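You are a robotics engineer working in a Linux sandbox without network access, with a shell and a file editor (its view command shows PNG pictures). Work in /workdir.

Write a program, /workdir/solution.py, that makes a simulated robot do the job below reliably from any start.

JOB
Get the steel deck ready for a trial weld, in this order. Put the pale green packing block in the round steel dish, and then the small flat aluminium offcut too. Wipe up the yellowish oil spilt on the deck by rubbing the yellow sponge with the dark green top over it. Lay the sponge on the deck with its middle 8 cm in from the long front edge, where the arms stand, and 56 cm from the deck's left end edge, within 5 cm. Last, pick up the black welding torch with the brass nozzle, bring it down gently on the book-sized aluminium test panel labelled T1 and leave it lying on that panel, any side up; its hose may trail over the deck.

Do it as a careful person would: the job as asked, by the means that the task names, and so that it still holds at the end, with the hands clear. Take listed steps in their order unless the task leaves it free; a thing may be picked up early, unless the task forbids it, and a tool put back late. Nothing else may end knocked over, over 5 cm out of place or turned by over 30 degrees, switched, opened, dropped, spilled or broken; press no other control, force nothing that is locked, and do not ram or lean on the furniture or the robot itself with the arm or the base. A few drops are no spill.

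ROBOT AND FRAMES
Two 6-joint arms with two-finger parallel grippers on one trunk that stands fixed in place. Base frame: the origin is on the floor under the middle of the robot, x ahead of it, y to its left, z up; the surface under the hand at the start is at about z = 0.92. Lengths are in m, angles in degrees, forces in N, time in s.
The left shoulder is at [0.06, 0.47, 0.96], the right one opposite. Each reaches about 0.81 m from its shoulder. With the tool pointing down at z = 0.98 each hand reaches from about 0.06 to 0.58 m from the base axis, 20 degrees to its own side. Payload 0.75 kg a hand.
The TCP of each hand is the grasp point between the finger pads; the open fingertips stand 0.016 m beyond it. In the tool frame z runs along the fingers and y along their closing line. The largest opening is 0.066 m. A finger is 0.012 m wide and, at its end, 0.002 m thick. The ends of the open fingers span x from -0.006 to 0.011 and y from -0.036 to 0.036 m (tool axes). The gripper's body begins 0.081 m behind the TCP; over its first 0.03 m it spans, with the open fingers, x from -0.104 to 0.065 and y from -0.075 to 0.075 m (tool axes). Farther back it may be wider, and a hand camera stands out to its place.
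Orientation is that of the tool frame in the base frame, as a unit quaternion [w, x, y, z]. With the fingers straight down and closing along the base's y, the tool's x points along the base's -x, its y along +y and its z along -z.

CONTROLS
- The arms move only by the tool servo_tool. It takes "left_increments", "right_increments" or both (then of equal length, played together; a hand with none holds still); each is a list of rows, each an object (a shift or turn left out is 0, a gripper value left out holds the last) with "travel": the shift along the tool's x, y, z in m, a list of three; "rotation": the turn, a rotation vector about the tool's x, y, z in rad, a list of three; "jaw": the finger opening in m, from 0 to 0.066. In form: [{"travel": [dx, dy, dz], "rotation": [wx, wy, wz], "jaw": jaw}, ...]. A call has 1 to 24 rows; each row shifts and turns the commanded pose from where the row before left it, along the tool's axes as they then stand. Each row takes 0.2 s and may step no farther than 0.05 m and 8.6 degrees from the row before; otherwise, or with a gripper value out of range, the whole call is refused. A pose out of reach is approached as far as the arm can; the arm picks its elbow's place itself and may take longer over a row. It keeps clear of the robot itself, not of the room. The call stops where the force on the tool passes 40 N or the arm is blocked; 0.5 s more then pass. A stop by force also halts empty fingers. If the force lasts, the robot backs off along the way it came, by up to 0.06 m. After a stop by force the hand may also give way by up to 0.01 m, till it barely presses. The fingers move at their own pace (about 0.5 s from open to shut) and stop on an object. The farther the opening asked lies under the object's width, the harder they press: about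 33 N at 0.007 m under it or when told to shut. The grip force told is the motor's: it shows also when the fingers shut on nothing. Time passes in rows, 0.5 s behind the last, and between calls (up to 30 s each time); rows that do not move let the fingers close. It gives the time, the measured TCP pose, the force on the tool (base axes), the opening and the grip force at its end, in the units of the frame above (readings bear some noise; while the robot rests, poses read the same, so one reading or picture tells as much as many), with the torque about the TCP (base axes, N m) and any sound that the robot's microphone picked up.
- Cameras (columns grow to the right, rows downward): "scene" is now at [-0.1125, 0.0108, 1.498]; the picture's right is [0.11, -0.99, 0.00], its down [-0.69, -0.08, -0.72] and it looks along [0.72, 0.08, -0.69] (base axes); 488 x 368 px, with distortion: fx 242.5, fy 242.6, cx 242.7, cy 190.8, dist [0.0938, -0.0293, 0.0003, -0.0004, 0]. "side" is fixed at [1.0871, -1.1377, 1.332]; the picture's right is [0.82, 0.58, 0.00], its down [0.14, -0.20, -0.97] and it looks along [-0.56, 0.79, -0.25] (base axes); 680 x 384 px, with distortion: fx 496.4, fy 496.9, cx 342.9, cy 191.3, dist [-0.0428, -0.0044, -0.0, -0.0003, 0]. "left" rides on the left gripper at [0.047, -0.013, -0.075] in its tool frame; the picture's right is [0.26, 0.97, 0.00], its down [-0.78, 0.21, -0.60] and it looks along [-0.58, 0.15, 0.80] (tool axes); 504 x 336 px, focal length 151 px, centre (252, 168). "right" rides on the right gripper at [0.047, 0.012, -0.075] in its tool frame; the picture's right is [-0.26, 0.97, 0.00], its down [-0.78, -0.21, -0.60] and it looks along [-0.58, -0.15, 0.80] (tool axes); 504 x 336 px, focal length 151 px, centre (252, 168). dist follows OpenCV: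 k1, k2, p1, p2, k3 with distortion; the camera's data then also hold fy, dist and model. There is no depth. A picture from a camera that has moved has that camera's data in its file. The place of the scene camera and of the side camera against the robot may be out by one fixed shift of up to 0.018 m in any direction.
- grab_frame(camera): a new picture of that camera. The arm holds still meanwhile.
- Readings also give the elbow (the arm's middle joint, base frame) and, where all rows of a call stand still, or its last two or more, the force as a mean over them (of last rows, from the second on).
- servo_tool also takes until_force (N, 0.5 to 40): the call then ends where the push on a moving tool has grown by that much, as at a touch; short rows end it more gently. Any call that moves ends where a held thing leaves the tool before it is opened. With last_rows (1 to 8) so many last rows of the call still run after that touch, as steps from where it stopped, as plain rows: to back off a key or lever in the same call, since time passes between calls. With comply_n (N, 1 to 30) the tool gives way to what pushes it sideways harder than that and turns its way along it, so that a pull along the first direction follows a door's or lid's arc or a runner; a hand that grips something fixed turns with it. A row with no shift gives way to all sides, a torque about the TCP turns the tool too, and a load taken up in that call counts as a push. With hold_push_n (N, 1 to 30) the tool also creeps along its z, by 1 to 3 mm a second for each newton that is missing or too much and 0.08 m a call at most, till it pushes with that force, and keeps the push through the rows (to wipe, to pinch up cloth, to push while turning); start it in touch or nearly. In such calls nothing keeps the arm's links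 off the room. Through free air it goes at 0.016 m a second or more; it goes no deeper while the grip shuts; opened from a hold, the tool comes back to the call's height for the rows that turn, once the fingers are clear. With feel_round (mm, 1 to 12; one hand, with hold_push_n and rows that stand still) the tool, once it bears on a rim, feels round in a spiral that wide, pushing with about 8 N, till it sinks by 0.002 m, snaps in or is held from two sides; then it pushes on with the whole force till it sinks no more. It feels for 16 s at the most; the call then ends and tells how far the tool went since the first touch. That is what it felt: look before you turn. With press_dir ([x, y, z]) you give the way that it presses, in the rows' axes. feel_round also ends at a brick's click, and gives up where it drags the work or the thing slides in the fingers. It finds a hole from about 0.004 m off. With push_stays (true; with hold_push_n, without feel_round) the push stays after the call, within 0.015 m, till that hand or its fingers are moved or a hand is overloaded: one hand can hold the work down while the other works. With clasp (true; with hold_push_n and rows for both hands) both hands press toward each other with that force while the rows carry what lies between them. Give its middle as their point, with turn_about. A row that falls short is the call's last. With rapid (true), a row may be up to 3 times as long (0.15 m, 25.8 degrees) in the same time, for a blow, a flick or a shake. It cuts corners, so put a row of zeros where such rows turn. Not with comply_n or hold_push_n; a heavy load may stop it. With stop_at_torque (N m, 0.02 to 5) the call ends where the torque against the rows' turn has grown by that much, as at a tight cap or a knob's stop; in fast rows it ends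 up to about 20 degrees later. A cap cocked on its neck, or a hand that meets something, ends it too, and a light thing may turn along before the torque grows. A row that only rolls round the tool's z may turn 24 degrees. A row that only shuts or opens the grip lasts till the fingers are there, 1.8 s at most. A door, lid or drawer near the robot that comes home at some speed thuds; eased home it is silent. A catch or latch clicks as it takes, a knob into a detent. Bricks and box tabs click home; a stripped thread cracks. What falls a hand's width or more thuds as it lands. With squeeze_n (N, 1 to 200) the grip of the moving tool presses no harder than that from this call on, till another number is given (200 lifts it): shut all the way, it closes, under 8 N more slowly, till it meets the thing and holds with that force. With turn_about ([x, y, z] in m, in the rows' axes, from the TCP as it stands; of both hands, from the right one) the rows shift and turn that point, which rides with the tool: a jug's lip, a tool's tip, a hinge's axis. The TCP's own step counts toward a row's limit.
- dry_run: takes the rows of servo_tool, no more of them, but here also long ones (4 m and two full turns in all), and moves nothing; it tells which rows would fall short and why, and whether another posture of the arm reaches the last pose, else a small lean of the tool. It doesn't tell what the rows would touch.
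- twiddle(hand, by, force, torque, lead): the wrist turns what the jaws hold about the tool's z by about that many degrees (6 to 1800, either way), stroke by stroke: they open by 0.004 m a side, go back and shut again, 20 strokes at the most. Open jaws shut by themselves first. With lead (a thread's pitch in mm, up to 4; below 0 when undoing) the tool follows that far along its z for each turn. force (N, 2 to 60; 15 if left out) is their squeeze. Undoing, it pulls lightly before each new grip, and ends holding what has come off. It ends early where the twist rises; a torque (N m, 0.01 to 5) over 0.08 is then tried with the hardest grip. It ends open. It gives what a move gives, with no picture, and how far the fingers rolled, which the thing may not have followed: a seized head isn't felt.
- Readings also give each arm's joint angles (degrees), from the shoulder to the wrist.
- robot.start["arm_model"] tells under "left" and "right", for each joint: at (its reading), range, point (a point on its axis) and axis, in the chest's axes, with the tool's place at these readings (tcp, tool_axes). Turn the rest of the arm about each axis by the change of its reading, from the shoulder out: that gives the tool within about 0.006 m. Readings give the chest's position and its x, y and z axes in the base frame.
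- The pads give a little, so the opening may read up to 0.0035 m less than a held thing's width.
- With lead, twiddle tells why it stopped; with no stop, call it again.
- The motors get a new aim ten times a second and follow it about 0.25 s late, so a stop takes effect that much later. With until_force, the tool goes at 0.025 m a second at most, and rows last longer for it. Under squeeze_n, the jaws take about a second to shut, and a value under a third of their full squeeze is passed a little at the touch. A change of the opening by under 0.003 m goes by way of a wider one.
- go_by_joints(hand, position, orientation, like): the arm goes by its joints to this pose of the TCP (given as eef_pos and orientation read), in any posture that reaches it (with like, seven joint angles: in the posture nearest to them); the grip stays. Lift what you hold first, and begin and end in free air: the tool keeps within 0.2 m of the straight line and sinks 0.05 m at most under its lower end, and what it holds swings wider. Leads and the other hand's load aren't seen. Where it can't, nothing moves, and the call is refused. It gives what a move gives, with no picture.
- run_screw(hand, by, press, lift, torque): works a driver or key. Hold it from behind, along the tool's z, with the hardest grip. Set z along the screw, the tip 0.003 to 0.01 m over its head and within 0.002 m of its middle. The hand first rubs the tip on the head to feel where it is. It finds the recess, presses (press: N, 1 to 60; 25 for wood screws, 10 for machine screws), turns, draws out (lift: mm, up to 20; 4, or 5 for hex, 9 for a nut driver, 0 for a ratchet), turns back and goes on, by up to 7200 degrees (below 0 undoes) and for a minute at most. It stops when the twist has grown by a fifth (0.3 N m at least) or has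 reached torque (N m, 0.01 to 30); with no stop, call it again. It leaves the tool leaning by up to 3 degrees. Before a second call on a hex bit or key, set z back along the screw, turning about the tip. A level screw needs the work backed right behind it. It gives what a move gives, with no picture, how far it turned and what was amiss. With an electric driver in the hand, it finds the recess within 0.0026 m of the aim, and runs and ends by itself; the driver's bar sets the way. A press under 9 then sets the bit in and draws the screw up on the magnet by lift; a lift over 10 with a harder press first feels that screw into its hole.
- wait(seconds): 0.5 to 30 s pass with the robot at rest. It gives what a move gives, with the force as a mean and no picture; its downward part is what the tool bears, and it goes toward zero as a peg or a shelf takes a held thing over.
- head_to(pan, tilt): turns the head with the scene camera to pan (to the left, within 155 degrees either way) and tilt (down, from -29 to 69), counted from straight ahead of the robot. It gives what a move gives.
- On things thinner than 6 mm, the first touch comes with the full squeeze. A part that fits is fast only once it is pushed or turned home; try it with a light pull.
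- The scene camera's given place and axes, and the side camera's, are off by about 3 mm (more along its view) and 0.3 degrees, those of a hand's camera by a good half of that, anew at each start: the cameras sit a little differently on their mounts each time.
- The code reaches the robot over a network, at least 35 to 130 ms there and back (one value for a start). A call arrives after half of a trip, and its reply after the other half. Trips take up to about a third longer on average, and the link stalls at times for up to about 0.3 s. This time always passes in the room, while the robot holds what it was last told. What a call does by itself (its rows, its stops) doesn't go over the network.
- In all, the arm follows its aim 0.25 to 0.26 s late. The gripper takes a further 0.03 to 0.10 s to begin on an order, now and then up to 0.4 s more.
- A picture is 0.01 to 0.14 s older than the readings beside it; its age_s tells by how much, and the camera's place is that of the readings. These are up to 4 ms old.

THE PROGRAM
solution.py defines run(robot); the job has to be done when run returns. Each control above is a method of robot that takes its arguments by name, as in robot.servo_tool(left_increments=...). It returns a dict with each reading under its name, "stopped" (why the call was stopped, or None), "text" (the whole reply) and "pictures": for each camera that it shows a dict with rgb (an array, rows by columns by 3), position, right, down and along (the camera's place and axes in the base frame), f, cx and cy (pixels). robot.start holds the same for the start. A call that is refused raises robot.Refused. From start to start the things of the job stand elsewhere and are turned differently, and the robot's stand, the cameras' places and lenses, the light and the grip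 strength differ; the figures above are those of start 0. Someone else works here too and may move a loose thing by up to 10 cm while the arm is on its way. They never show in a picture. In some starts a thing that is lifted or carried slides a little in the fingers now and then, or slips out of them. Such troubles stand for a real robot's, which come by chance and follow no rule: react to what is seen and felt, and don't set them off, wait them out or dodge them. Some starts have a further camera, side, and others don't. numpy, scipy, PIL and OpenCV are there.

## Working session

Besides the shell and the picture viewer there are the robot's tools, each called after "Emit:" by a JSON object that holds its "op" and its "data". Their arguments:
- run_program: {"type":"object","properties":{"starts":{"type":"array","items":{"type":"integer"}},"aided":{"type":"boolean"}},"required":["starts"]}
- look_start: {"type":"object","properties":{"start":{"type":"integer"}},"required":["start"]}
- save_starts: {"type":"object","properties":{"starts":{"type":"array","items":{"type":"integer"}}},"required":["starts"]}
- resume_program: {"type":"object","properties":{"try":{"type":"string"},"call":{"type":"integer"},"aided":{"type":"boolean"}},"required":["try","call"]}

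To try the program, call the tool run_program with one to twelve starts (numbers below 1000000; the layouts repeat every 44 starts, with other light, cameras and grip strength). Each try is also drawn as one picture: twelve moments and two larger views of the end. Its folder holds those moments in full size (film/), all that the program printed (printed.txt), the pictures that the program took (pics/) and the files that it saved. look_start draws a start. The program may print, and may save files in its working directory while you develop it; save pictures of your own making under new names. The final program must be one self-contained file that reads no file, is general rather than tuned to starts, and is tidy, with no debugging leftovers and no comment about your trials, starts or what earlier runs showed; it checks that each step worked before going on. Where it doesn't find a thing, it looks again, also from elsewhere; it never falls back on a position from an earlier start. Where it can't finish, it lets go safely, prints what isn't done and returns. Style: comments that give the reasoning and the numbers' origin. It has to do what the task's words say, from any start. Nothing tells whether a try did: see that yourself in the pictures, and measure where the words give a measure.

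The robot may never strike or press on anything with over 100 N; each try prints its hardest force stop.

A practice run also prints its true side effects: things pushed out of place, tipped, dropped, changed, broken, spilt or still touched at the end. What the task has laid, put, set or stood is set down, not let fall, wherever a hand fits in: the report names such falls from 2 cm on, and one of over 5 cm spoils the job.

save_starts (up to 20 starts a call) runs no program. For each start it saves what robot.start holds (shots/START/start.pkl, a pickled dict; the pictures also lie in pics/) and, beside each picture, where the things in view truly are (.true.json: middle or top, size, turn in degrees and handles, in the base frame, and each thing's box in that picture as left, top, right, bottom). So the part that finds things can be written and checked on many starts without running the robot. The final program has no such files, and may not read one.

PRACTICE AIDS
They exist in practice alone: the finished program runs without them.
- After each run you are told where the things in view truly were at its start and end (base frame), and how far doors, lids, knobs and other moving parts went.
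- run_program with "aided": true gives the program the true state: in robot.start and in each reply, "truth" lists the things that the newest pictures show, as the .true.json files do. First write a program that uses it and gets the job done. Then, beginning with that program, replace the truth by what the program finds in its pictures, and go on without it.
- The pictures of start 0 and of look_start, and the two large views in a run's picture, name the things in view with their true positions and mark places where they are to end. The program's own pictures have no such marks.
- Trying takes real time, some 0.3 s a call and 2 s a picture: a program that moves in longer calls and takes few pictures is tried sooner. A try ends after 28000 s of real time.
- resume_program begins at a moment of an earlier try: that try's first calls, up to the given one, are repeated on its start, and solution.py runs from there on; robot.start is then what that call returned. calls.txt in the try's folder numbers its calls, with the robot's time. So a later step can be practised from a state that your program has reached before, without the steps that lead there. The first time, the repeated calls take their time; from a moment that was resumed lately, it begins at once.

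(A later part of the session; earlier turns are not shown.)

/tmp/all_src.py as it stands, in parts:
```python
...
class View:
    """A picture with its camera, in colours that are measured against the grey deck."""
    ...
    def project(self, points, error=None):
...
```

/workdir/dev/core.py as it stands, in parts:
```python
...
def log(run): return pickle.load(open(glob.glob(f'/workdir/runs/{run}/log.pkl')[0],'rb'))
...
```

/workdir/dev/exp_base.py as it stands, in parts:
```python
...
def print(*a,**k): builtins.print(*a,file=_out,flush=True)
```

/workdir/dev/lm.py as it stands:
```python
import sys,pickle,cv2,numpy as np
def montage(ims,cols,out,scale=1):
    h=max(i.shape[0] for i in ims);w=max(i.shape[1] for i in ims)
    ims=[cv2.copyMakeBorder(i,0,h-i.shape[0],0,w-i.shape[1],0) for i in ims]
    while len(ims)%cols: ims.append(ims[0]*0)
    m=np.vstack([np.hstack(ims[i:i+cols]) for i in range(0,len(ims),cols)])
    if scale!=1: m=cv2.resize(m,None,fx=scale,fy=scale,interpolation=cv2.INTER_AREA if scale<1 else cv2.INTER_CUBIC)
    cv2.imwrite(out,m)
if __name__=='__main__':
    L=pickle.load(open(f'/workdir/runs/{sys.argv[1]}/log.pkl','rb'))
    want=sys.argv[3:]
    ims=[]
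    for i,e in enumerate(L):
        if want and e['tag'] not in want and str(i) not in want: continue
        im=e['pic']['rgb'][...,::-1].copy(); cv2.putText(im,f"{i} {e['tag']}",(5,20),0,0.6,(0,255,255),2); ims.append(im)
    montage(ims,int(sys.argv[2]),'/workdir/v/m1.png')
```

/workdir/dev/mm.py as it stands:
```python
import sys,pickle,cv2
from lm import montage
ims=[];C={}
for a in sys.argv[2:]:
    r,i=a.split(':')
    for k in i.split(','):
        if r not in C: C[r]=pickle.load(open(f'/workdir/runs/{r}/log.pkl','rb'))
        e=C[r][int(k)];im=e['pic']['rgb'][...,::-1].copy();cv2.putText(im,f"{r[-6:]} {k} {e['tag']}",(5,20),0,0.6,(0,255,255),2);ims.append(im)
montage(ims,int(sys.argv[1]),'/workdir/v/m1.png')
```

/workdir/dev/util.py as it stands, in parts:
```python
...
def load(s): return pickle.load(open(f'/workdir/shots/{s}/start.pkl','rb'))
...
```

Emit:
{"op": "run_program", "data": {"starts": [139,143,152,137], "aided": true}}

```text
start 139: the program ran to its end; ended at 536 s after 487 calls; force stops 0; side effects: none; picture: runs/023_start139/film.png
truly, at the start (base frame, m): packing block middle [0.37, -0.268, 0.95], turned -83.0 degrees; steel parts dish middle [0.34, 0.25, 0.941], turned -6.0 degrees; aluminium offcut middle [0.383, -0.377, 0.945], turned -83.0 degrees; sponge middle [0.543, 0.116, 0.936]; steel deck top [0.57, -0.15, 0.92], turned -90.0 degrees; welding torch middle [0.641, -0.292, 0.938], turned -90.0 degrees; aluminium test panel middle [0.397, -0.325, 0.931], turned -83.0 degrees; gas nozzle middle [0.54, -0.202, 0.93], turned -90.0 degrees; torch trigger middle [0.662, -0.303, 0.939], slid to -0.0 (shut 0.0, open 0.005); pliers middle [0.342, 0.449, 0.928], turned -90.0 degrees
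truly, at the end (base frame, m): packing block middle [0.37, -0.268, 0.95], turned -83.0 degrees; steel parts dish middle [0.34, 0.25, 0.941], turned -6.0 degrees; aluminium offcut middle [0.383, -0.377, 0.945], turned -83.0 degrees; sponge middle [0.609, 0.1, 0.936]; steel deck top [0.57, -0.15, 0.92], turned -90.0 degrees; welding torch middle [0.641, -0.292, 0.938], turned -90.0 degrees; aluminium test panel middle [0.397, -0.325, 0.931], turned -83.0 degrees; scouring pad middle [0.66, 0.34, 0.925], turned -78.0 degrees; spray bottle trigger middle [0.838, 0.235, 1.145], turned to -0.0 degrees (shut 0.0, open 20.0); spray bottle middle [0.85, 0.27, 1.055], turned 70.0 degrees; gas nozzle middle [0.54, -0.202, 0.93], turned -90.0 degrees; nozzle reamer middle [0.814, -0.184, 0.929], turned -86.0 degrees; pliers middle [0.342, 0.449, 0.928], turned -90.0 degrees; torch trigger middle [0.662, -0.303, 0.939], slid to -0.0 (shut 0.0, open 0.005)
truly, parts that move: torch trigger slides from 0 (shut) to 5 (open) mm: -0 at the start, -0 to -0 on the way, -0 at the end; spray bottle trigger turns from 0 (shut) to 20 (open) degrees: -0 at the start, -0 to -0 on the way, -0 at the end
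11 0 p35 z28 w36 [7.7, 1.6, 2.2, 2.1]
11 0 the left hand lost its grip
7.5 -4 p35 z27 w33 [9.2, 9.7, 9.3, 9.2]
14 4 p35 z36 w35 [6.4, 1.6, 2.4, 1.8]
14 4 the left hand lost its grip
11 -6 p35 z30 w35 [7.8, 7.6, 6.2, 7.3]
11 0 p35 z28 w40 [5.8, 7.2, 7.1, 9.2]
7.5 -4 p40 z27 w33 [10.8, 10.4, 7.4, 7.7]
7.5 0 p40 z25 w33 [10.9, 8.3, 8.7, 8.4]
11 4 p40 z29 w35 [8.0, 7.8, 7.3, 7.3]
7.5 -4 p40 z25 w35 [8.9, 8.6, 8.2, 7.7]

start 143: the program ran to its end; ended at 369 s after 347 calls; force stops 0; side effects: sponge was laid on the spill, not wiped over it; picture: runs/023_start143/film.png
truly, at the start (base frame, m): packing block middle [0.347, -0.242, 0.95], turned 110.0 degrees; steel parts dish middle [0.287, 0.202, 0.941], turned -90.0 degrees; aluminium offcut middle [0.31, -0.138, 0.945], turned 110.0 degrees; sponge middle [0.487, 0.296, 0.936]; steel deck top [0.57, -0.15, 0.92], turned -90.0 degrees; welding torch middle [0.641, -0.292, 0.938], turned -90.0 degrees; aluminium test panel middle [0.308, -0.192, 0.931], turned 110.0 degrees; gas nozzle middle [0.541, -0.201, 0.93], turned -90.0 degrees; pliers middle [0.342, 0.449, 0.928], turned -90.0 degrees
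truly, at the end (base frame, m): packing block middle [0.347, -0.242, 0.95], turned 110.0 degrees; steel parts dish middle [0.287, 0.202, 0.941], turned -90.0 degrees; aluminium offcut middle [0.31, -0.138, 0.945], turned 110.0 degrees; sponge middle [0.473, 0.282, 0.955]; steel deck top [0.57, -0.15, 0.92], turned -90.0 degrees; welding torch middle [0.641, -0.292, 0.938], turned -90.0 degrees; aluminium test panel middle [0.308, -0.192, 0.931], turned 110.0 degrees; pliers middle [0.342, 0.449, 0.928], turned -90.0 degrees; gas nozzle middle [0.541, -0.201, 0.93], turned -90.0 degrees
truly, parts that move: spray bottle trigger turns from 0 (shut) to 20 (open) degrees: -0 at the start, -0 to -0 on the way, -0 at the end
11 0 p35 z25 w36 [9.5, 7.9, 8.4, 8.0]
7.5 -4 p35 z23 w36 [8.7, 9.1, 8.7, 8.8]
14 4 p35 z31 w36 [7.2, 2.5]
14 4 the left hand lost its grip
11 -6 p35 z25 w36 [3.1, 2.9, 3.1, 2.3]
11 -6 the left hand lost its grip
11 0 p35 z28 w36 [8.7, 7.4, 7.2, 7.2]
7.5 -4 p35 z20 w36 [8.7, 8.8, 9.1, 8.7]
7.5 0 p35 z18 w34 [2.7, 1.8, 1.7, 2.4]
11 4 the sponge isn't where it was
7.5 -4 can't see the sponge

start 152: the program ran to its end; ended at 427 s after 403 calls; force stops 0; side effects: none; picture: runs/023_start152/film.png
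truly, at the start (base frame, m): packing block middle [0.362, -0.256, 0.95], turned -113.0 degrees; steel parts dish middle [0.297, 0.115, 0.941], turned -121.0 degrees; aluminium offcut middle [0.319, -0.357, 0.945], turned -113.0 degrees; sponge middle [0.504, 0.077, 0.936]; steel deck top [0.57, -0.25, 0.92], turned -90.0 degrees; welding torch middle [0.641, -0.392, 0.938], turned -90.0 degrees; aluminium test panel middle [0.357, -0.319, 0.931], turned -113.0 degrees; pliers middle [0.342, 0.349, 0.928], turned -90.0 degrees; gas nozzle middle [0.541, -0.301, 0.93], turned -90.0 degrees; scouring pad middle [0.66, 0.24, 0.925], turned -78.0 degrees; torch trigger middle [0.663, -0.402, 0.939], slid to -0.0 (shut 0.0, open 0.005)
truly, at the end (base frame, m): packing block middle [0.362, -0.256, 0.95], turned -113.0 degrees; steel parts dish middle [0.297, 0.115, 0.941], turned -121.0 degrees; aluminium offcut middle [0.319, -0.357, 0.945], turned -113.0 degrees; sponge middle [0.535, 0.081, 0.953]; steel deck top [0.57, -0.25, 0.92], turned -90.0 degrees; welding torch middle [0.641, -0.392, 0.938], turned -90.0 degrees; aluminium test panel middle [0.357, -0.319, 0.931], turned -113.0 degrees; scouring pad middle [0.66, 0.24, 0.925], turned -78.0 degrees; pliers middle [0.342, 0.349, 0.928], turned -90.0 degrees; spray bottle middle [0.85, 0.17, 1.055], turned 70.0 degrees; spray bottle trigger middle [0.837, 0.136, 1.145], turned to -0.0 degrees (shut 0.0, open 20.0); gas nozzle middle [0.541, -0.301, 0.93], turned -90.0 degrees; torch trigger middle [0.663, -0.402, 0.939], slid to -0.0 (shut 0.0, open 0.005)
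truly, parts that move: torch trigger slides from 0 (shut) to 5 (open) mm: -0 at the start, -0 to -0 on the way, -0 at the end; spray bottle trigger turns from 0 (shut) to 20 (open) degrees: -0 at the start, -0 to -0 on the way, -0 at the end
11 0 p40 z29 w36 [7.1]
11 0 the left hand lost its grip
7.5 -4 p35 z27 w36 [7.8, 3.6, 3.6, 3.2]
14 4 p35 z32 w21 [9.9, 9.9, 9.7, 10.4]
11 -6 p35 z28 w21 [9.4, 9.6, 9.6, 9.7]
11 0 p35 z28 w21 [9.7, 9.3, 9.5, 9.7]
7.5 -4 p35 z22 w21 [9.7, 9.3, 10.1, 9.4]
7.5 0 p35 z24 w21 [9.4, 9.6, 9.8, 9.9]
11 4 p40 z29 w21 [9.8, 10.0, 10.0, 9.9]
7.5 -4 p35 z24 w21 [9.4, 9.6, 10.0, 9.9]

start 137: the program ran to its end; ended at 425 s after 405 calls; force stops 0; side effects: sponge was laid on the spill, not wiped over it; picture: runs/023_start137/film.png
truly, at the start (base frame, m): packing block middle [0.36, -0.225, 0.95], turned -90.0 degrees; steel parts dish middle [0.291, 0.18, 0.941], turned 113.0 degrees; aluminium offcut middle [0.36, -0.335, 0.945], turned -90.0 degrees; sponge middle [0.516, 0.221, 0.936]; steel deck top [0.57, -0.2, 0.92], turned -90.0 degrees; welding torch middle [0.641, -0.342, 0.938], turned -90.0 degrees; aluminium test panel middle [0.38, -0.285, 0.931], turned -90.0 degrees; gas nozzle middle [0.54, -0.252, 0.93], turned -90.0 degrees; pliers middle [0.342, 0.399, 0.928], turned -90.0 degrees; torch trigger middle [0.662, -0.353, 0.939], slid to -0.0 (shut 0.0, open 0.005)
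truly, at the end (base frame, m): packing block middle [0.36, -0.225, 0.95], turned -90.0 degrees; steel parts dish middle [0.291, 0.18, 0.941], turned 113.0 degrees; aluminium offcut middle [0.36, -0.335, 0.945], turned -90.0 degrees; sponge middle [0.533, 0.186, 0.953]; steel deck top [0.57, -0.2, 0.92], turned -90.0 degrees; welding torch middle [0.641, -0.342, 0.938], turned -90.0 degrees; aluminium test panel middle [0.38, -0.285, 0.931], turned -90.0 degrees; scouring pad middle [0.66, 0.29, 0.925], turned -78.0 degrees; pliers middle [0.342, 0.399, 0.928], turned -90.0 degrees; spray bottle middle [0.85, 0.22, 1.055], turned 70.0 degrees; spray bottle trigger middle [0.837, 0.186, 1.145], turned to -0.0 degrees (shut 0.0, open 20.0); gas nozzle middle [0.54, -0.252, 0.93], turned -90.0 degrees
truly, parts that move: torch trigger slides from 0 (shut) to 5 (open) mm: -0 at the start, -0 to -0 on the way, -0 at the end; spray bottle trigger turns from 0 (shut) to 20 (open) degrees: -0 at the start, -0 to -0 on the way, -0 at the end
11 0 p35 z28 w36 [8.9, 7.5, 7.0, 8.1]
7.5 -4 p35 z25 w37 [8.3, 8.4, 8.1, 7.6]
14 4 p35 z26 w36 [9.2, 7.6, 8.0, 7.8]
11 -6 p35 z28 w37 [8.5, 7.8, 7.5, 7.3]
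11 0 p35 z29 w36 [8.0, 7.4, 7.6, 7.8]
7.5 -4 the left hand lost its grip
7.5 0 p35 z25 w20 [10.1, 10.5, 10.4, 10.5]
11 4 p35 z28 w20 [9.9, 10.3, 10.9, 10.5]
7.5 -4 p35 z23 w21 [9.5, 10.2, 9.7, 10.3]
```

```bash
cd /workdir && show(){ f=runs/023_start$1/out.txt; n=$(grep -n "^> close_in" $f | sed -n "$2p" | cut -d: -f1); m=$(sed -n "$n,\$p" $f | grep -n -m1 "^< take\|^<! take" | cut -d: -f1); echo "== $1 $2"; sed -n "$n,$((n+m+$3))p" $f | grep -v "find_sponge 0.[0-6]\|^> sight\|^< sight" | cut -c1-140 | tail -$4; }; show 143 4 0 20; show 143 7 0 18; show 137 6 0 20
```

```text
== 143 4
  #151 155.6 l1  [0.4272, 0.2772, 0.9745] d[-1, -1, -1] t[0.0, 0.5] F[1, -2, 6] e108 j-33,57 w=0.0659 g=0.1 
  #152 PIC 17 left sight:sponge
      find_sponge 0.97 P(0.451,0.286,0.920,21 w60) [0.  0.4] 0.7
  #153 157.5 l1  [0.4309, 0.2772, 0.9678] d[-1, -2, 1] t[-0.0, 0.3] F[1, -2, 6] e109 j-34,56 w=0.0659 g=0.1 
  #154 158.2 l1  [0.4314, 0.2783, 0.9667] d[-1, -2, 0] t[0.1, 0.2] F[1, -2, 7] e109 j-34,55 w=0.0659 g=0.1 
  #155 PIC 18 left sight:sponge
      find_sponge 0.97 P(0.452,0.287,0.920,20 w60) [0.5 0.4] 0.6
  #156 160.3 l1  [0.4329, 0.2797, 0.9655] d[0, -2, 0] t[-0.1, 0.2] F[2, -2, 7] e109 j-34,55 w=0.0659 g=0.0 
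  #157 161.0 l1  [0.4362, 0.2811, 0.9608] d[0, -2, 1] t[0.0, 0.2] F[1, -2, 7] e109 j-35,54 w=0.0659 g=0.0 
  #158 161.7 l1  [0.4371, 0.2809, 0.9595] d[0, -2, 1] t[-0.0, 0.2] F[1, -2, 7] e109 j-35,54 w=0.0659 g=0.0 
  #159 162.6 l1  [0.4403, 0.2828, 0.9552] d[0, -2, 2] t[-0.0, 0.1] F[0, -2, 8] e110 j-35,53 w=0.0659 g=0.0 
  #160 163.3 l1  [0.4412, 0.2835, 0.9534] d[0, -2, 2] t[-0.1, 0.2] F[-1, -3, 8] e110 j-35,52 w=0.0659 g=0.0 
  #161 164.1 l1  [0.4455, 0.2849, 0.947] d[0, -1, 3] t[-0.1, 0.1] F[0, -2, 10] e110 j-35,51 w=0.0659 g=0.1 
  #162 164.8 l1  [0.4457, 0.2849, 0.9427] d[0, -1, 0] t[0.0, 0.3] F[1, -2, 6] e110 j-36,51 w=0.0659 g=0.0 
  #163 165.6 l1  [0.4457, 0.285, 0.9424] d[0, -1, -3] t[-0.0, 0.4] F[-1, 0, 2] e110 j-36,51 w=0.0659 g=0.1 
  #164 167.6 l1 {'squeeze_n': 200} [0.4464, 0.2851, 0.9424] d[0, -1, -3] t[0.0, 0.2] F[-2, 1, -1] e110 j-36,51 w=0.0359 g=3.9 stopped in row
  #166 170.6 l1 {'squeeze_n': 200} [0.4456, 0.2861, 0.9428] d[-1, 0, -3] t[0.3, 0.4] F[-2, 5, -3] e110 j-36,51 w=0.0324 g=3.9 
  #167 172.3 l1  [0.4457, 0.2852, 0.943] d[0, -1, -2] t[0.2, 0.2] F[1, 2, 0] e110 j-36,51 w=0.0359 g=3.1 
< take (G(sponge left p35 r0 o-6),inf)
  #168 173.1 l4  [0.4452, 0.2858, 0.943] d[-1, 0, -41] t[0.4, 0.3] F[-3, 1, 0] e110 j-36,51 w=0.0386 g=2.8 stopped in row 2 (left hand): the
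== 143 7
  #295 312.2 l1  [0.4473, 0.2874, 0.9638] d[2, -2, 8] t[-0.2, -0.5] F[1, -3, 6] e112 j-30,45 w=0.0659 g=0.1 
  #296 PIC 31 left sight:sponge
      find_sponge 0.96 P(0.461,0.292,0.920,9 w60) [1.9 0.2] -0.5
  #297 314.9 l1  [0.4461, 0.2889, 0.9604] d[1, -3, 5] t[-0.0, -0.2] F[3, -4, 6] e113 j-31,44 w=0.0659 g=0.1 
  #298 315.6 l1  [0.4467, 0.2906, 0.96] d[1, -2, 3] t[-0.0, -0.2] F[0, -1, 1] e113 j-31,44 w=0.0659 g=0.0 
  #299 316.4 l1  [0.4462, 0.291, 0.9597] d[1, 0, 0] t[0.0, -0.1] F[-1, 0, -1] e113 j-30,45 w=0.0659 g=0.1 
  #300 317.1 l1  [0.4478, 0.2913, 0.9603] d[-2, 0, 3] t[0.0, -0.1] F[-11, 7, -1] e113 j-30,45 w=0.0659 g=0.1 
  #301 317.9 l1  [0.4506, 0.2901, 0.958] d[-2, 0, 3] t[0.1, 0.0] F[-12, 6, 1] e112 j-30,45 w=0.0659 g=0.1 
  #302 318.6 l1  [0.455, 0.2915, 0.9534] d[-2, 1, 5] t[0.1, 0.0] F[-12, 6, 2] e112 j-30,44 w=0.0659 g=0.1 
  #303 319.4 l1  [0.4562, 0.2909, 0.9521] d[-1, 1, 6] t[0.0, -0.1] F[-9, 6, 3] e112 j-31,43 w=0.0659 g=0.1 
  #304 320.1 l1  [0.4571, 0.2908, 0.9523] d[1, 0, 7] t[0.0, -0.3] F[-2, 1, 6] e112 j-31,43 w=0.0659 g=0.1 
  #305 320.8 l1  [0.4609, 0.2898, 0.9482] d[2, -1, 11] t[-0.2, -0.8] F[-1, 0, 9] e112 j-32,42 w=0.0659 g=0.1 
  #306 321.6 l1  [0.4617, 0.2913, 0.9451] d[3, -1, 12] t[-0.3, -1.0] F[0, -1, 10] e112 j-32,41 w=0.0659 g=0.0 
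  #307 322.3 l1  [0.4599, 0.292, 0.9396] d[2, -1, 8] t[-0.3, -0.5] F[1, -2, 6] e113 j-32,40 w=0.0659 g=0.0 
  #308 324.0 l1 {'squeeze_n': 200} [0.4596, 0.292, 0.9384] d[2, -1, 7] t[-0.4, -0.6] F[-4, 3, 2] e113 j-32,40 w=0.0324 g=3.3 
  #309 325.3 l1  [0.4594, 0.2917, 0.9374] d[1, -1, 6] t[-0.5, -0.6] F[3, -3, 6] e114 j-32,40 w=0.0335 g=2.7 
< take (G(sponge left p35 r0 o0),inf)
  #310 327.2 l4  [0.4565, 0.294, 0.9607] d[-2, 1, -10] t[0.5, 1.2] F[-1, 1, -2] e110 j-29,46 w=0.0354 g=2.0 
== 137 6
      find_sponge 0.97 P(0.528,0.197,0.920,133 w60) [0.1 0.5] 1.3
  #249 256.7 l1  [0.5146, 0.2109, 0.9775] d[0, 0, 8] t[-0.3, -0.4] F[-6, 4, 3] e95 j24,40 w=0.066 g=0.1 
  #250 257.6 l1  [0.5169, 0.2108, 0.9731] d[2, 1, 10] t[-0.3, -0.7] F[2, 0, 6] e95 j24,39 w=0.066 g=0.0 
  #251 258.4 l1  [0.5158, 0.2103, 0.9702] d[2, 0, 10] t[-0.4, -0.7] F[2, -1, 7] e96 j24,39 w=0.066 g=0.1 
  #252 PIC 25 left sight:sponge
      find_sponge 0.96 P(0.526,0.196,0.920,133 w60) [-1.2  1.8] -0.4
  #253 260.7 l1  [0.5142, 0.2087, 0.968] d[2, 0, 10] t[-0.3, -0.7] F[3, 0, 7] e96 j24,38 w=0.066 g=0.0 
  #254 261.5 l1  [0.515, 0.2067, 0.9646] d[1, 0, 11] t[-0.4, -0.6] F[0, 0, 7] e96 j25,38 w=0.066 g=0.1 
  #255 262.3 l1  [0.5152, 0.2059, 0.9615] d[0, 0, 10] t[-0.3, -0.5] F[-6, 2, 6] e96 j25,38 w=0.066 g=0.1 
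  #256 263.2 l1  [0.5152, 0.2059, 0.9603] d[-2, 0, 8] t[-0.2, -0.4] F[-13, 7, 1] e96 j25,38 w=0.066 g=0.0 
  #257 264.0 l1  [0.519, 0.2039, 0.9566] d[-2, 1, 8] t[-0.2, -0.3] F[-14, 6, 2] e95 j25,38 w=0.066 g=0.0 
  #258 264.8 l1  [0.5194, 0.203, 0.9569] d[-2, 1, 8] t[-0.3, -0.2] F[-15, 6, 1] e95 j25,38 w=0.066 g=0.1 
  #259 265.6 l1  [0.5229, 0.1991, 0.9514] d[-2, 1, 10] t[-0.2, -0.2] F[-14, 7, 3] e94 j25,37 w=0.066 g=0.1 
  #260 266.4 l1  [0.5246, 0.1987, 0.9466] d[-1, 1, 7] t[-0.1, -0.2] F[-6, 3, 4] e94 j25,36 w=0.066 g=0.1 
  #261 267.3 l1  [0.5246, 0.1986, 0.9463] d[0, 1, 5] t[-0.1, -0.2] F[-5, 3, 2] e94 j25,36 w=0.066 g=0.1 
  #262 269.0 l1 {'squeeze_n': 200} [0.5249, 0.1985, 0.9462] d[1, 1, 5] t[-0.1, -0.3] F[-2, 2, 4] e94 j25,36 w=0.0342 g=1.4 
  #263 270.3 l1  [0.5251, 0.1982, 0.9462] d[1, 0, 5] t[-0.3, -0.4] F[-6, 4, 1] e94 j25,36 w=0.0338 g=1.3 
<! close_in the left hand lost its grip
<! take the left hand lost its grip
> let_go
```

```bash
cd /workdir && tail -32 runs/023_start143/out.txt | grep -v " w=" | cut -c1-150; cd dev; python3 - <<'EOF'
import pickle,cv2,numpy as np
L=pickle.load(open('/workdir/runs/023_start143/log.pkl','rb'))
print([(i,e['cam']) for i,e in enumerate(L)][-9:])
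ims=[]
for e in L[-8:]:
    t=[x for x in e['seen'] if x['name']=='sponge']
    im=e['pic']['rgb'][...,::-1]
    if e['cam']=='scene' and t:
        b=t[0]['box'];cx,cy=(b[0]+b[2])//2,(b[1]+b[3])//2;im=im[cy-25:cy+25,cx-37:cx+38]
    ims.append(cv2.resize(im,(378,252),interpolation=cv2.INTER_CUBIC))
print(t)
cv2.imwrite('/workdir/v/m1.png',np.vstack([np.hstack(ims[:4]),np.hstack(ims[4:])]))
EOF
```

```text
> sight left sponge
  #331 PIC 32 left sight:sponge
      find_sponge 0.51 P(0.461,0.302,0.920,-161 w32) [13.5  2.5] -4.6
      find_sponge 0.33 P(0.461,0.302,0.942,-161 w32) [13.5  2.4] 17.6
<! take the sponge isn't where it was
> let_go
> survey sponge
  #339 PIC 33 scene survey:sponge
      find_sponge 0.68 P(0.472,0.290,0.920,-178 w32)
      find_sponge 0.68 P(0.449,0.279,0.942,-176 w32)
  #341 PIC 34 scene survey:sponge
      find_sponge 0.68 P(0.473,0.290,0.920,-142 w32)
      find_sponge 0.68 P(0.450,0.281,0.942,-143 w32)
  #343 PIC 35 scene survey:sponge
      find_sponge 0.68 P(0.474,0.294,0.920,-178 w32)
      find_sponge 0.68 P(0.449,0.280,0.942,-176 w32)
  #345 PIC 36 scene survey:sponge
      find_sponge 0.66 P(0.471,0.291,0.920,-137 w32)
      find_sponge 0.67 P(0.447,0.280,0.942,-139 w32)
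  #347 PIC 37 scene survey:sponge
      find_sponge 0.67 P(0.472,0.290,0.920,-178 w32)
      find_sponge 0.67 P(0.449,0.279,0.942,-176 w32)
<! survey can't see the sponge
> let_go
calls 347 pics 38 cpu 60.08
[(29, 'left'), (30, 'left'), (31, 'left'), (32, 'left'), (33, 'scene'), (34, 'scene'), (35, 'scene'), (36, 'scene'), (37, 'scene')]Traceback (most recent call last):
  File "<stdin>", line 9, in <module>
KeyError: 'box'
```

View /workdir/v/m1.png

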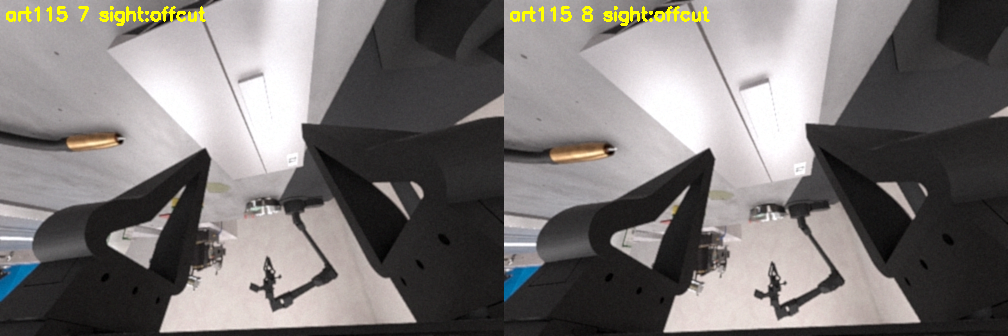

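```bash
cd /workdir/dev; python3 - <<'EOF'
from core import *
L=pickle.load(open('/workdir/runs/023_start143/log.pkl','rb'))
ims=[]
for e in [L[i] for i in (30,31,32,33,34,35)]:
    t=[x for x in e['seen'] if x['name']=='sponge']
    im=e['pic']['rgb'][...,::-1]
    if e['cam']=='scene' and t:
        cx,cy=View(e['pic']).project(np.array(t[0]['centre'])).astype(int);im=im[cy-25:cy+25,cx-37:cx+38]
    ims.append(cv2.resize(im,(450,300),interpolation=cv2.INTER_CUBIC));print(t)
cv2.imwrite('/workdir/v/m2.png',np.vstack([np.hstack(ims[:3]),np.hstack(ims[3:])]))
EOF
```

```text
[{'name': 'sponge', 'centre': [0.466, 0.285, 0.936], 'corners': [[0.514, 0.26, 0.949], [0.507, 0.32, 0.949], [0.418, 0.31, 0.949], [0.425, 0.25, 0.949]], 'top_z': 0.952}]
[{'name': 'sponge', 'centre': [0.466, 0.285, 0.936], 'corners': [[0.514, 0.26, 0.924], [0.507, 0.32, 0.949], [0.418, 0.31, 0.948], [0.425, 0.25, 0.924]], 'top_z': 0.953}]
[{'name': 'sponge', 'centre': [0.473, 0.282, 0.955], 'corners': [[0.522, 0.266, 0.933], [0.513, 0.314, 0.977], [0.425, 0.298, 0.977], [0.433, 0.251, 0.933]], 'top_z': 0.99}]
[{'name': 'sponge', 'centre': [0.473, 0.282, 0.955], 'corners': [[0.522, 0.266, 0.933], [0.513, 0.314, 0.977], [0.425, 0.298, 0.977], [0.433, 0.251, 0.933]], 'top_z': 0.99}]
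[{'name': 'sponge', 'centre': [0.473, 0.282, 0.955], 'corners': [[0.522, 0.266, 0.933], [0.513, 0.314, 0.977], [0.425, 0.298, 0.977], [0.433, 0.251, 0.933]], 'top_z': 0.99}]
[{'name': 'sponge', 'centre': [0.473, 0.282, 0.955], 'corners': [[0.522, 0.266, 0.933], [0.513, 0.314, 0.977], [0.425, 0.298, 0.977], [0.433, 0.251, 0.933]], 'top_z': 0.99}]
```

View /workdir/v/m2.png

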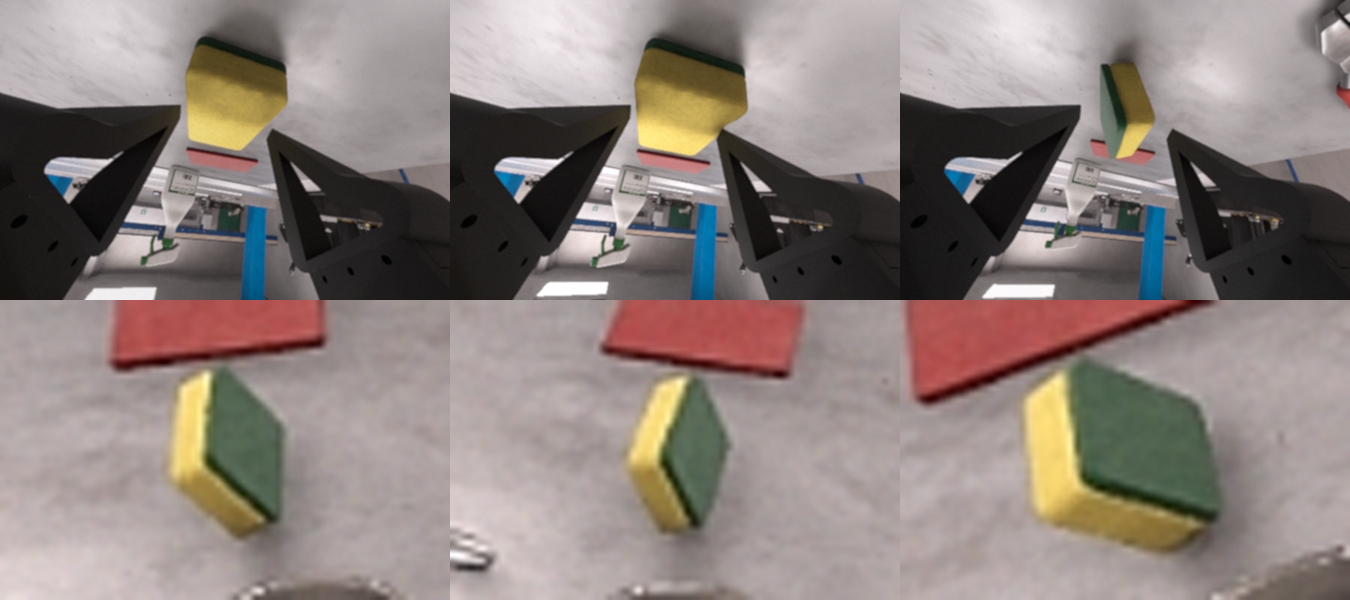

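```bash
cd /workdir && cat > solution.py <<'EOF'
import numpy as np,cv2
def run(robot):
    ims=[]
    def pic():
        ims.append(robot.grab_frame(camera='left')['pictures']['left']['rgb'][:200,110:390,::-1])
    pic()
    for w in (0.056,0.050,0.045,0.040,0.035):
        r=robot.servo_tool(left_increments=[{'jaw':w}],squeeze_n=200)
        print(w,r['left_gripper_width'],r['left_grasp_force'],r['stopped']);pic()
    ims=[cv2.resize(i,None,fx=1.6,fy=1.6) for i in ims]
    cv2.imwrite('steps.png',np.vstack([np.hstack(ims[:3]),np.hstack(ims[3:])]))
EOF
grep -n "^26[0-3]" runs/023_start137/calls.txt | cut -c1-200; head -3 runs/023_start137/calls.txt | cut -c1-200
```

```text
260:260 266.4 s servo_tool
261:261 267.3 s servo_tool
262:262 269.0 s servo_tool
263:263 270.3 s servo_tool
1 2.8 s servo_tool
2 3.7 s go_by_joints
3 5.9 s servo_tool
```

Emit:
{"op": "resume_program", "data": {"try": "023_start137", "call": 261, "aided": true}}

```text
start 137: the program ran to its end; ended at 279 s after 11 calls; force stops 0; side effects: sponge is still touched; sponge was laid on the spill, not wiped over it; picture: runs/024_start137/film.png
truly, at the start (base frame, m): packing block middle [0.36, -0.225, 0.95], turned -90.0 degrees; steel parts dish middle [0.291, 0.18, 0.941], turned 113.0 degrees; aluminium offcut middle [0.36, -0.335, 0.945], turned -90.0 degrees; sponge middle [0.516, 0.221, 0.936]; steel deck top [0.57, -0.2, 0.92], turned -90.0 degrees; welding torch middle [0.641, -0.342, 0.938], turned -90.0 degrees; aluminium test panel middle [0.38, -0.285, 0.931], turned -90.0 degrees; gas nozzle middle [0.54, -0.252, 0.93], turned -90.0 degrees; pliers middle [0.342, 0.399, 0.928], turned -90.0 degrees; torch trigger middle [0.662, -0.353, 0.939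], slid to -0.0 (shut 0.0, open 0.005)
truly, at the end (base frame, m): packing block middle [0.36, -0.225, 0.95], turned -90.0 degrees; steel parts dish middle [0.291, 0.18, 0.941], turned 113.0 degrees; aluminium offcut middle [0.36, -0.335, 0.945], turned -90.0 degrees; sponge middle [0.527, 0.178, 0.955]; steel deck top [0.57, -0.2, 0.92], turned -90.0 degrees; welding torch middle [0.641, -0.342, 0.938], turned -90.0 degrees; aluminium test panel middle [0.38, -0.285, 0.931], turned -90.0 degrees; scouring pad middle [0.66, 0.29, 0.925], turned -78.0 degrees; pliers middle [0.342, 0.399, 0.928], turned -90.0 degrees; spray bottle middle [0.85, 0.22, 1.055], turned 70.0 degrees; spray bottle trigger middle [0.837, 0.186, 1.145], turned to -0.0 degrees (shut 0.0, open 20.0); gas nozzle middle [0.54, -0.252, 0.93], turned -90.0 degrees
truly, parts that move: torch trigger slides from 0 (shut) to 5 (open) mm: -0 at the start, -0 to -0 on the way, -0 at the end; spray bottle trigger turns from 0 (shut) to 20 (open) degrees: -0 at the start, -0 to -0 on the way, -0 at the end
0.056 0.056 0.1 None
0.05 0.0502 0.8 None
0.045 0.0442 0.8 None
0.04 0.0396 1.4 None
0.035 0.034 2.3 None
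```

```bash
cd /workdir; ls runs/024_start137
```

```text
calls.txt
film
film.png
pics
printed.txt
solution.py
steps.png
```

View /workdir/runs/024_start137/steps.png

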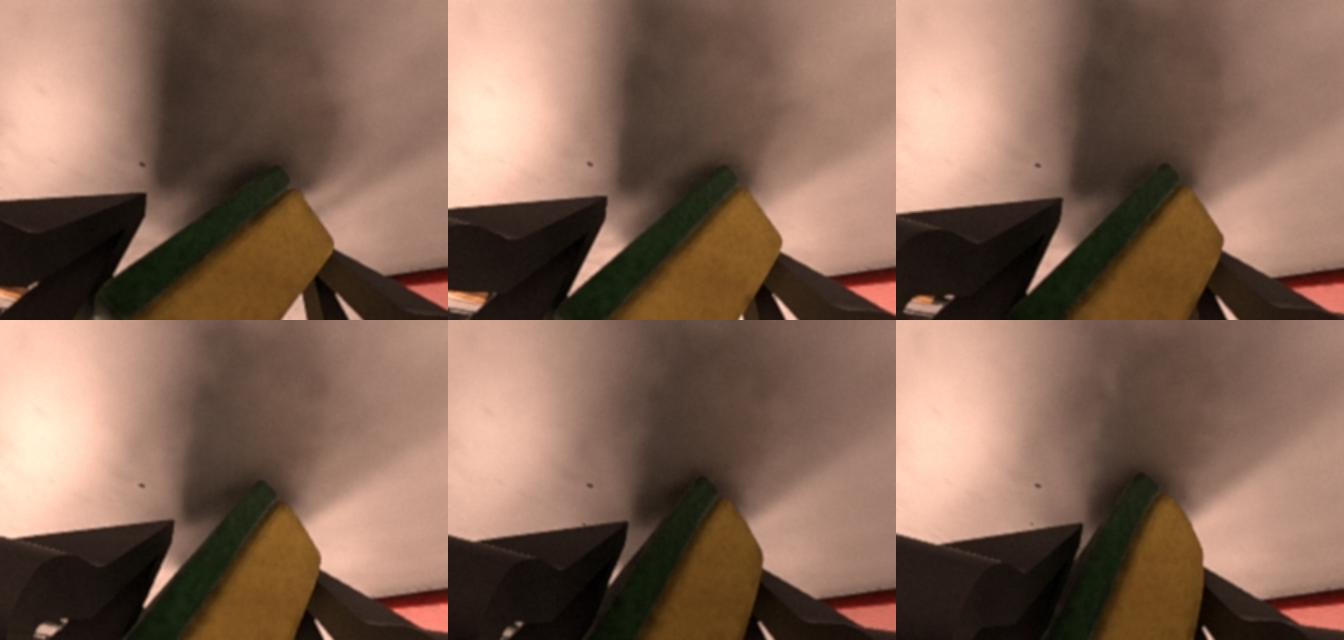

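```bash
cd /workdir/dev; python3 mm.py 3 023_start137:1,2,4,21,24,25; grep -n "PIC 2[2-5]" -A2 ../runs/023_start137/out.txt | cut -c1-120
```

```text
345:  #242 PIC 22 left sight:sponge
346-      find_sponge 0.97 P(0.529,0.197,0.920,-47 w60) [-0.1 -1. ] -2.1
347-      find_sponge 0.73 P(0.529,0.197,0.942,132 w60) [-0.2 -1.1] 19.7
--
353:  #245 PIC 23 left sight:sponge
354-      find_sponge 0.98 P(0.528,0.197,0.920,133 w60) [0.  0.2] 0.2
355-      find_sponge 0.49 P(0.525,0.229,0.942,39 w60) [7.9 1.4] 11.0
--
360:  #248 PIC 24 left sight:sponge
361-      find_sponge 0.97 P(0.528,0.197,0.920,133 w60) [0.1 0.5] 1.3
362-      find_sponge 0.49 P(0.526,0.225,0.942,38 w60) [ 8.4 -0.1] 14.2
--
368:  #252 PIC 25 left sight:sponge
369-      find_sponge 0.96 P(0.526,0.196,0.920,133 w60) [-1.2  1.8] -0.4
370-      find_sponge 0.56 P(0.525,0.220,0.942,35 w60) [7.4 0.8] 14.3
```

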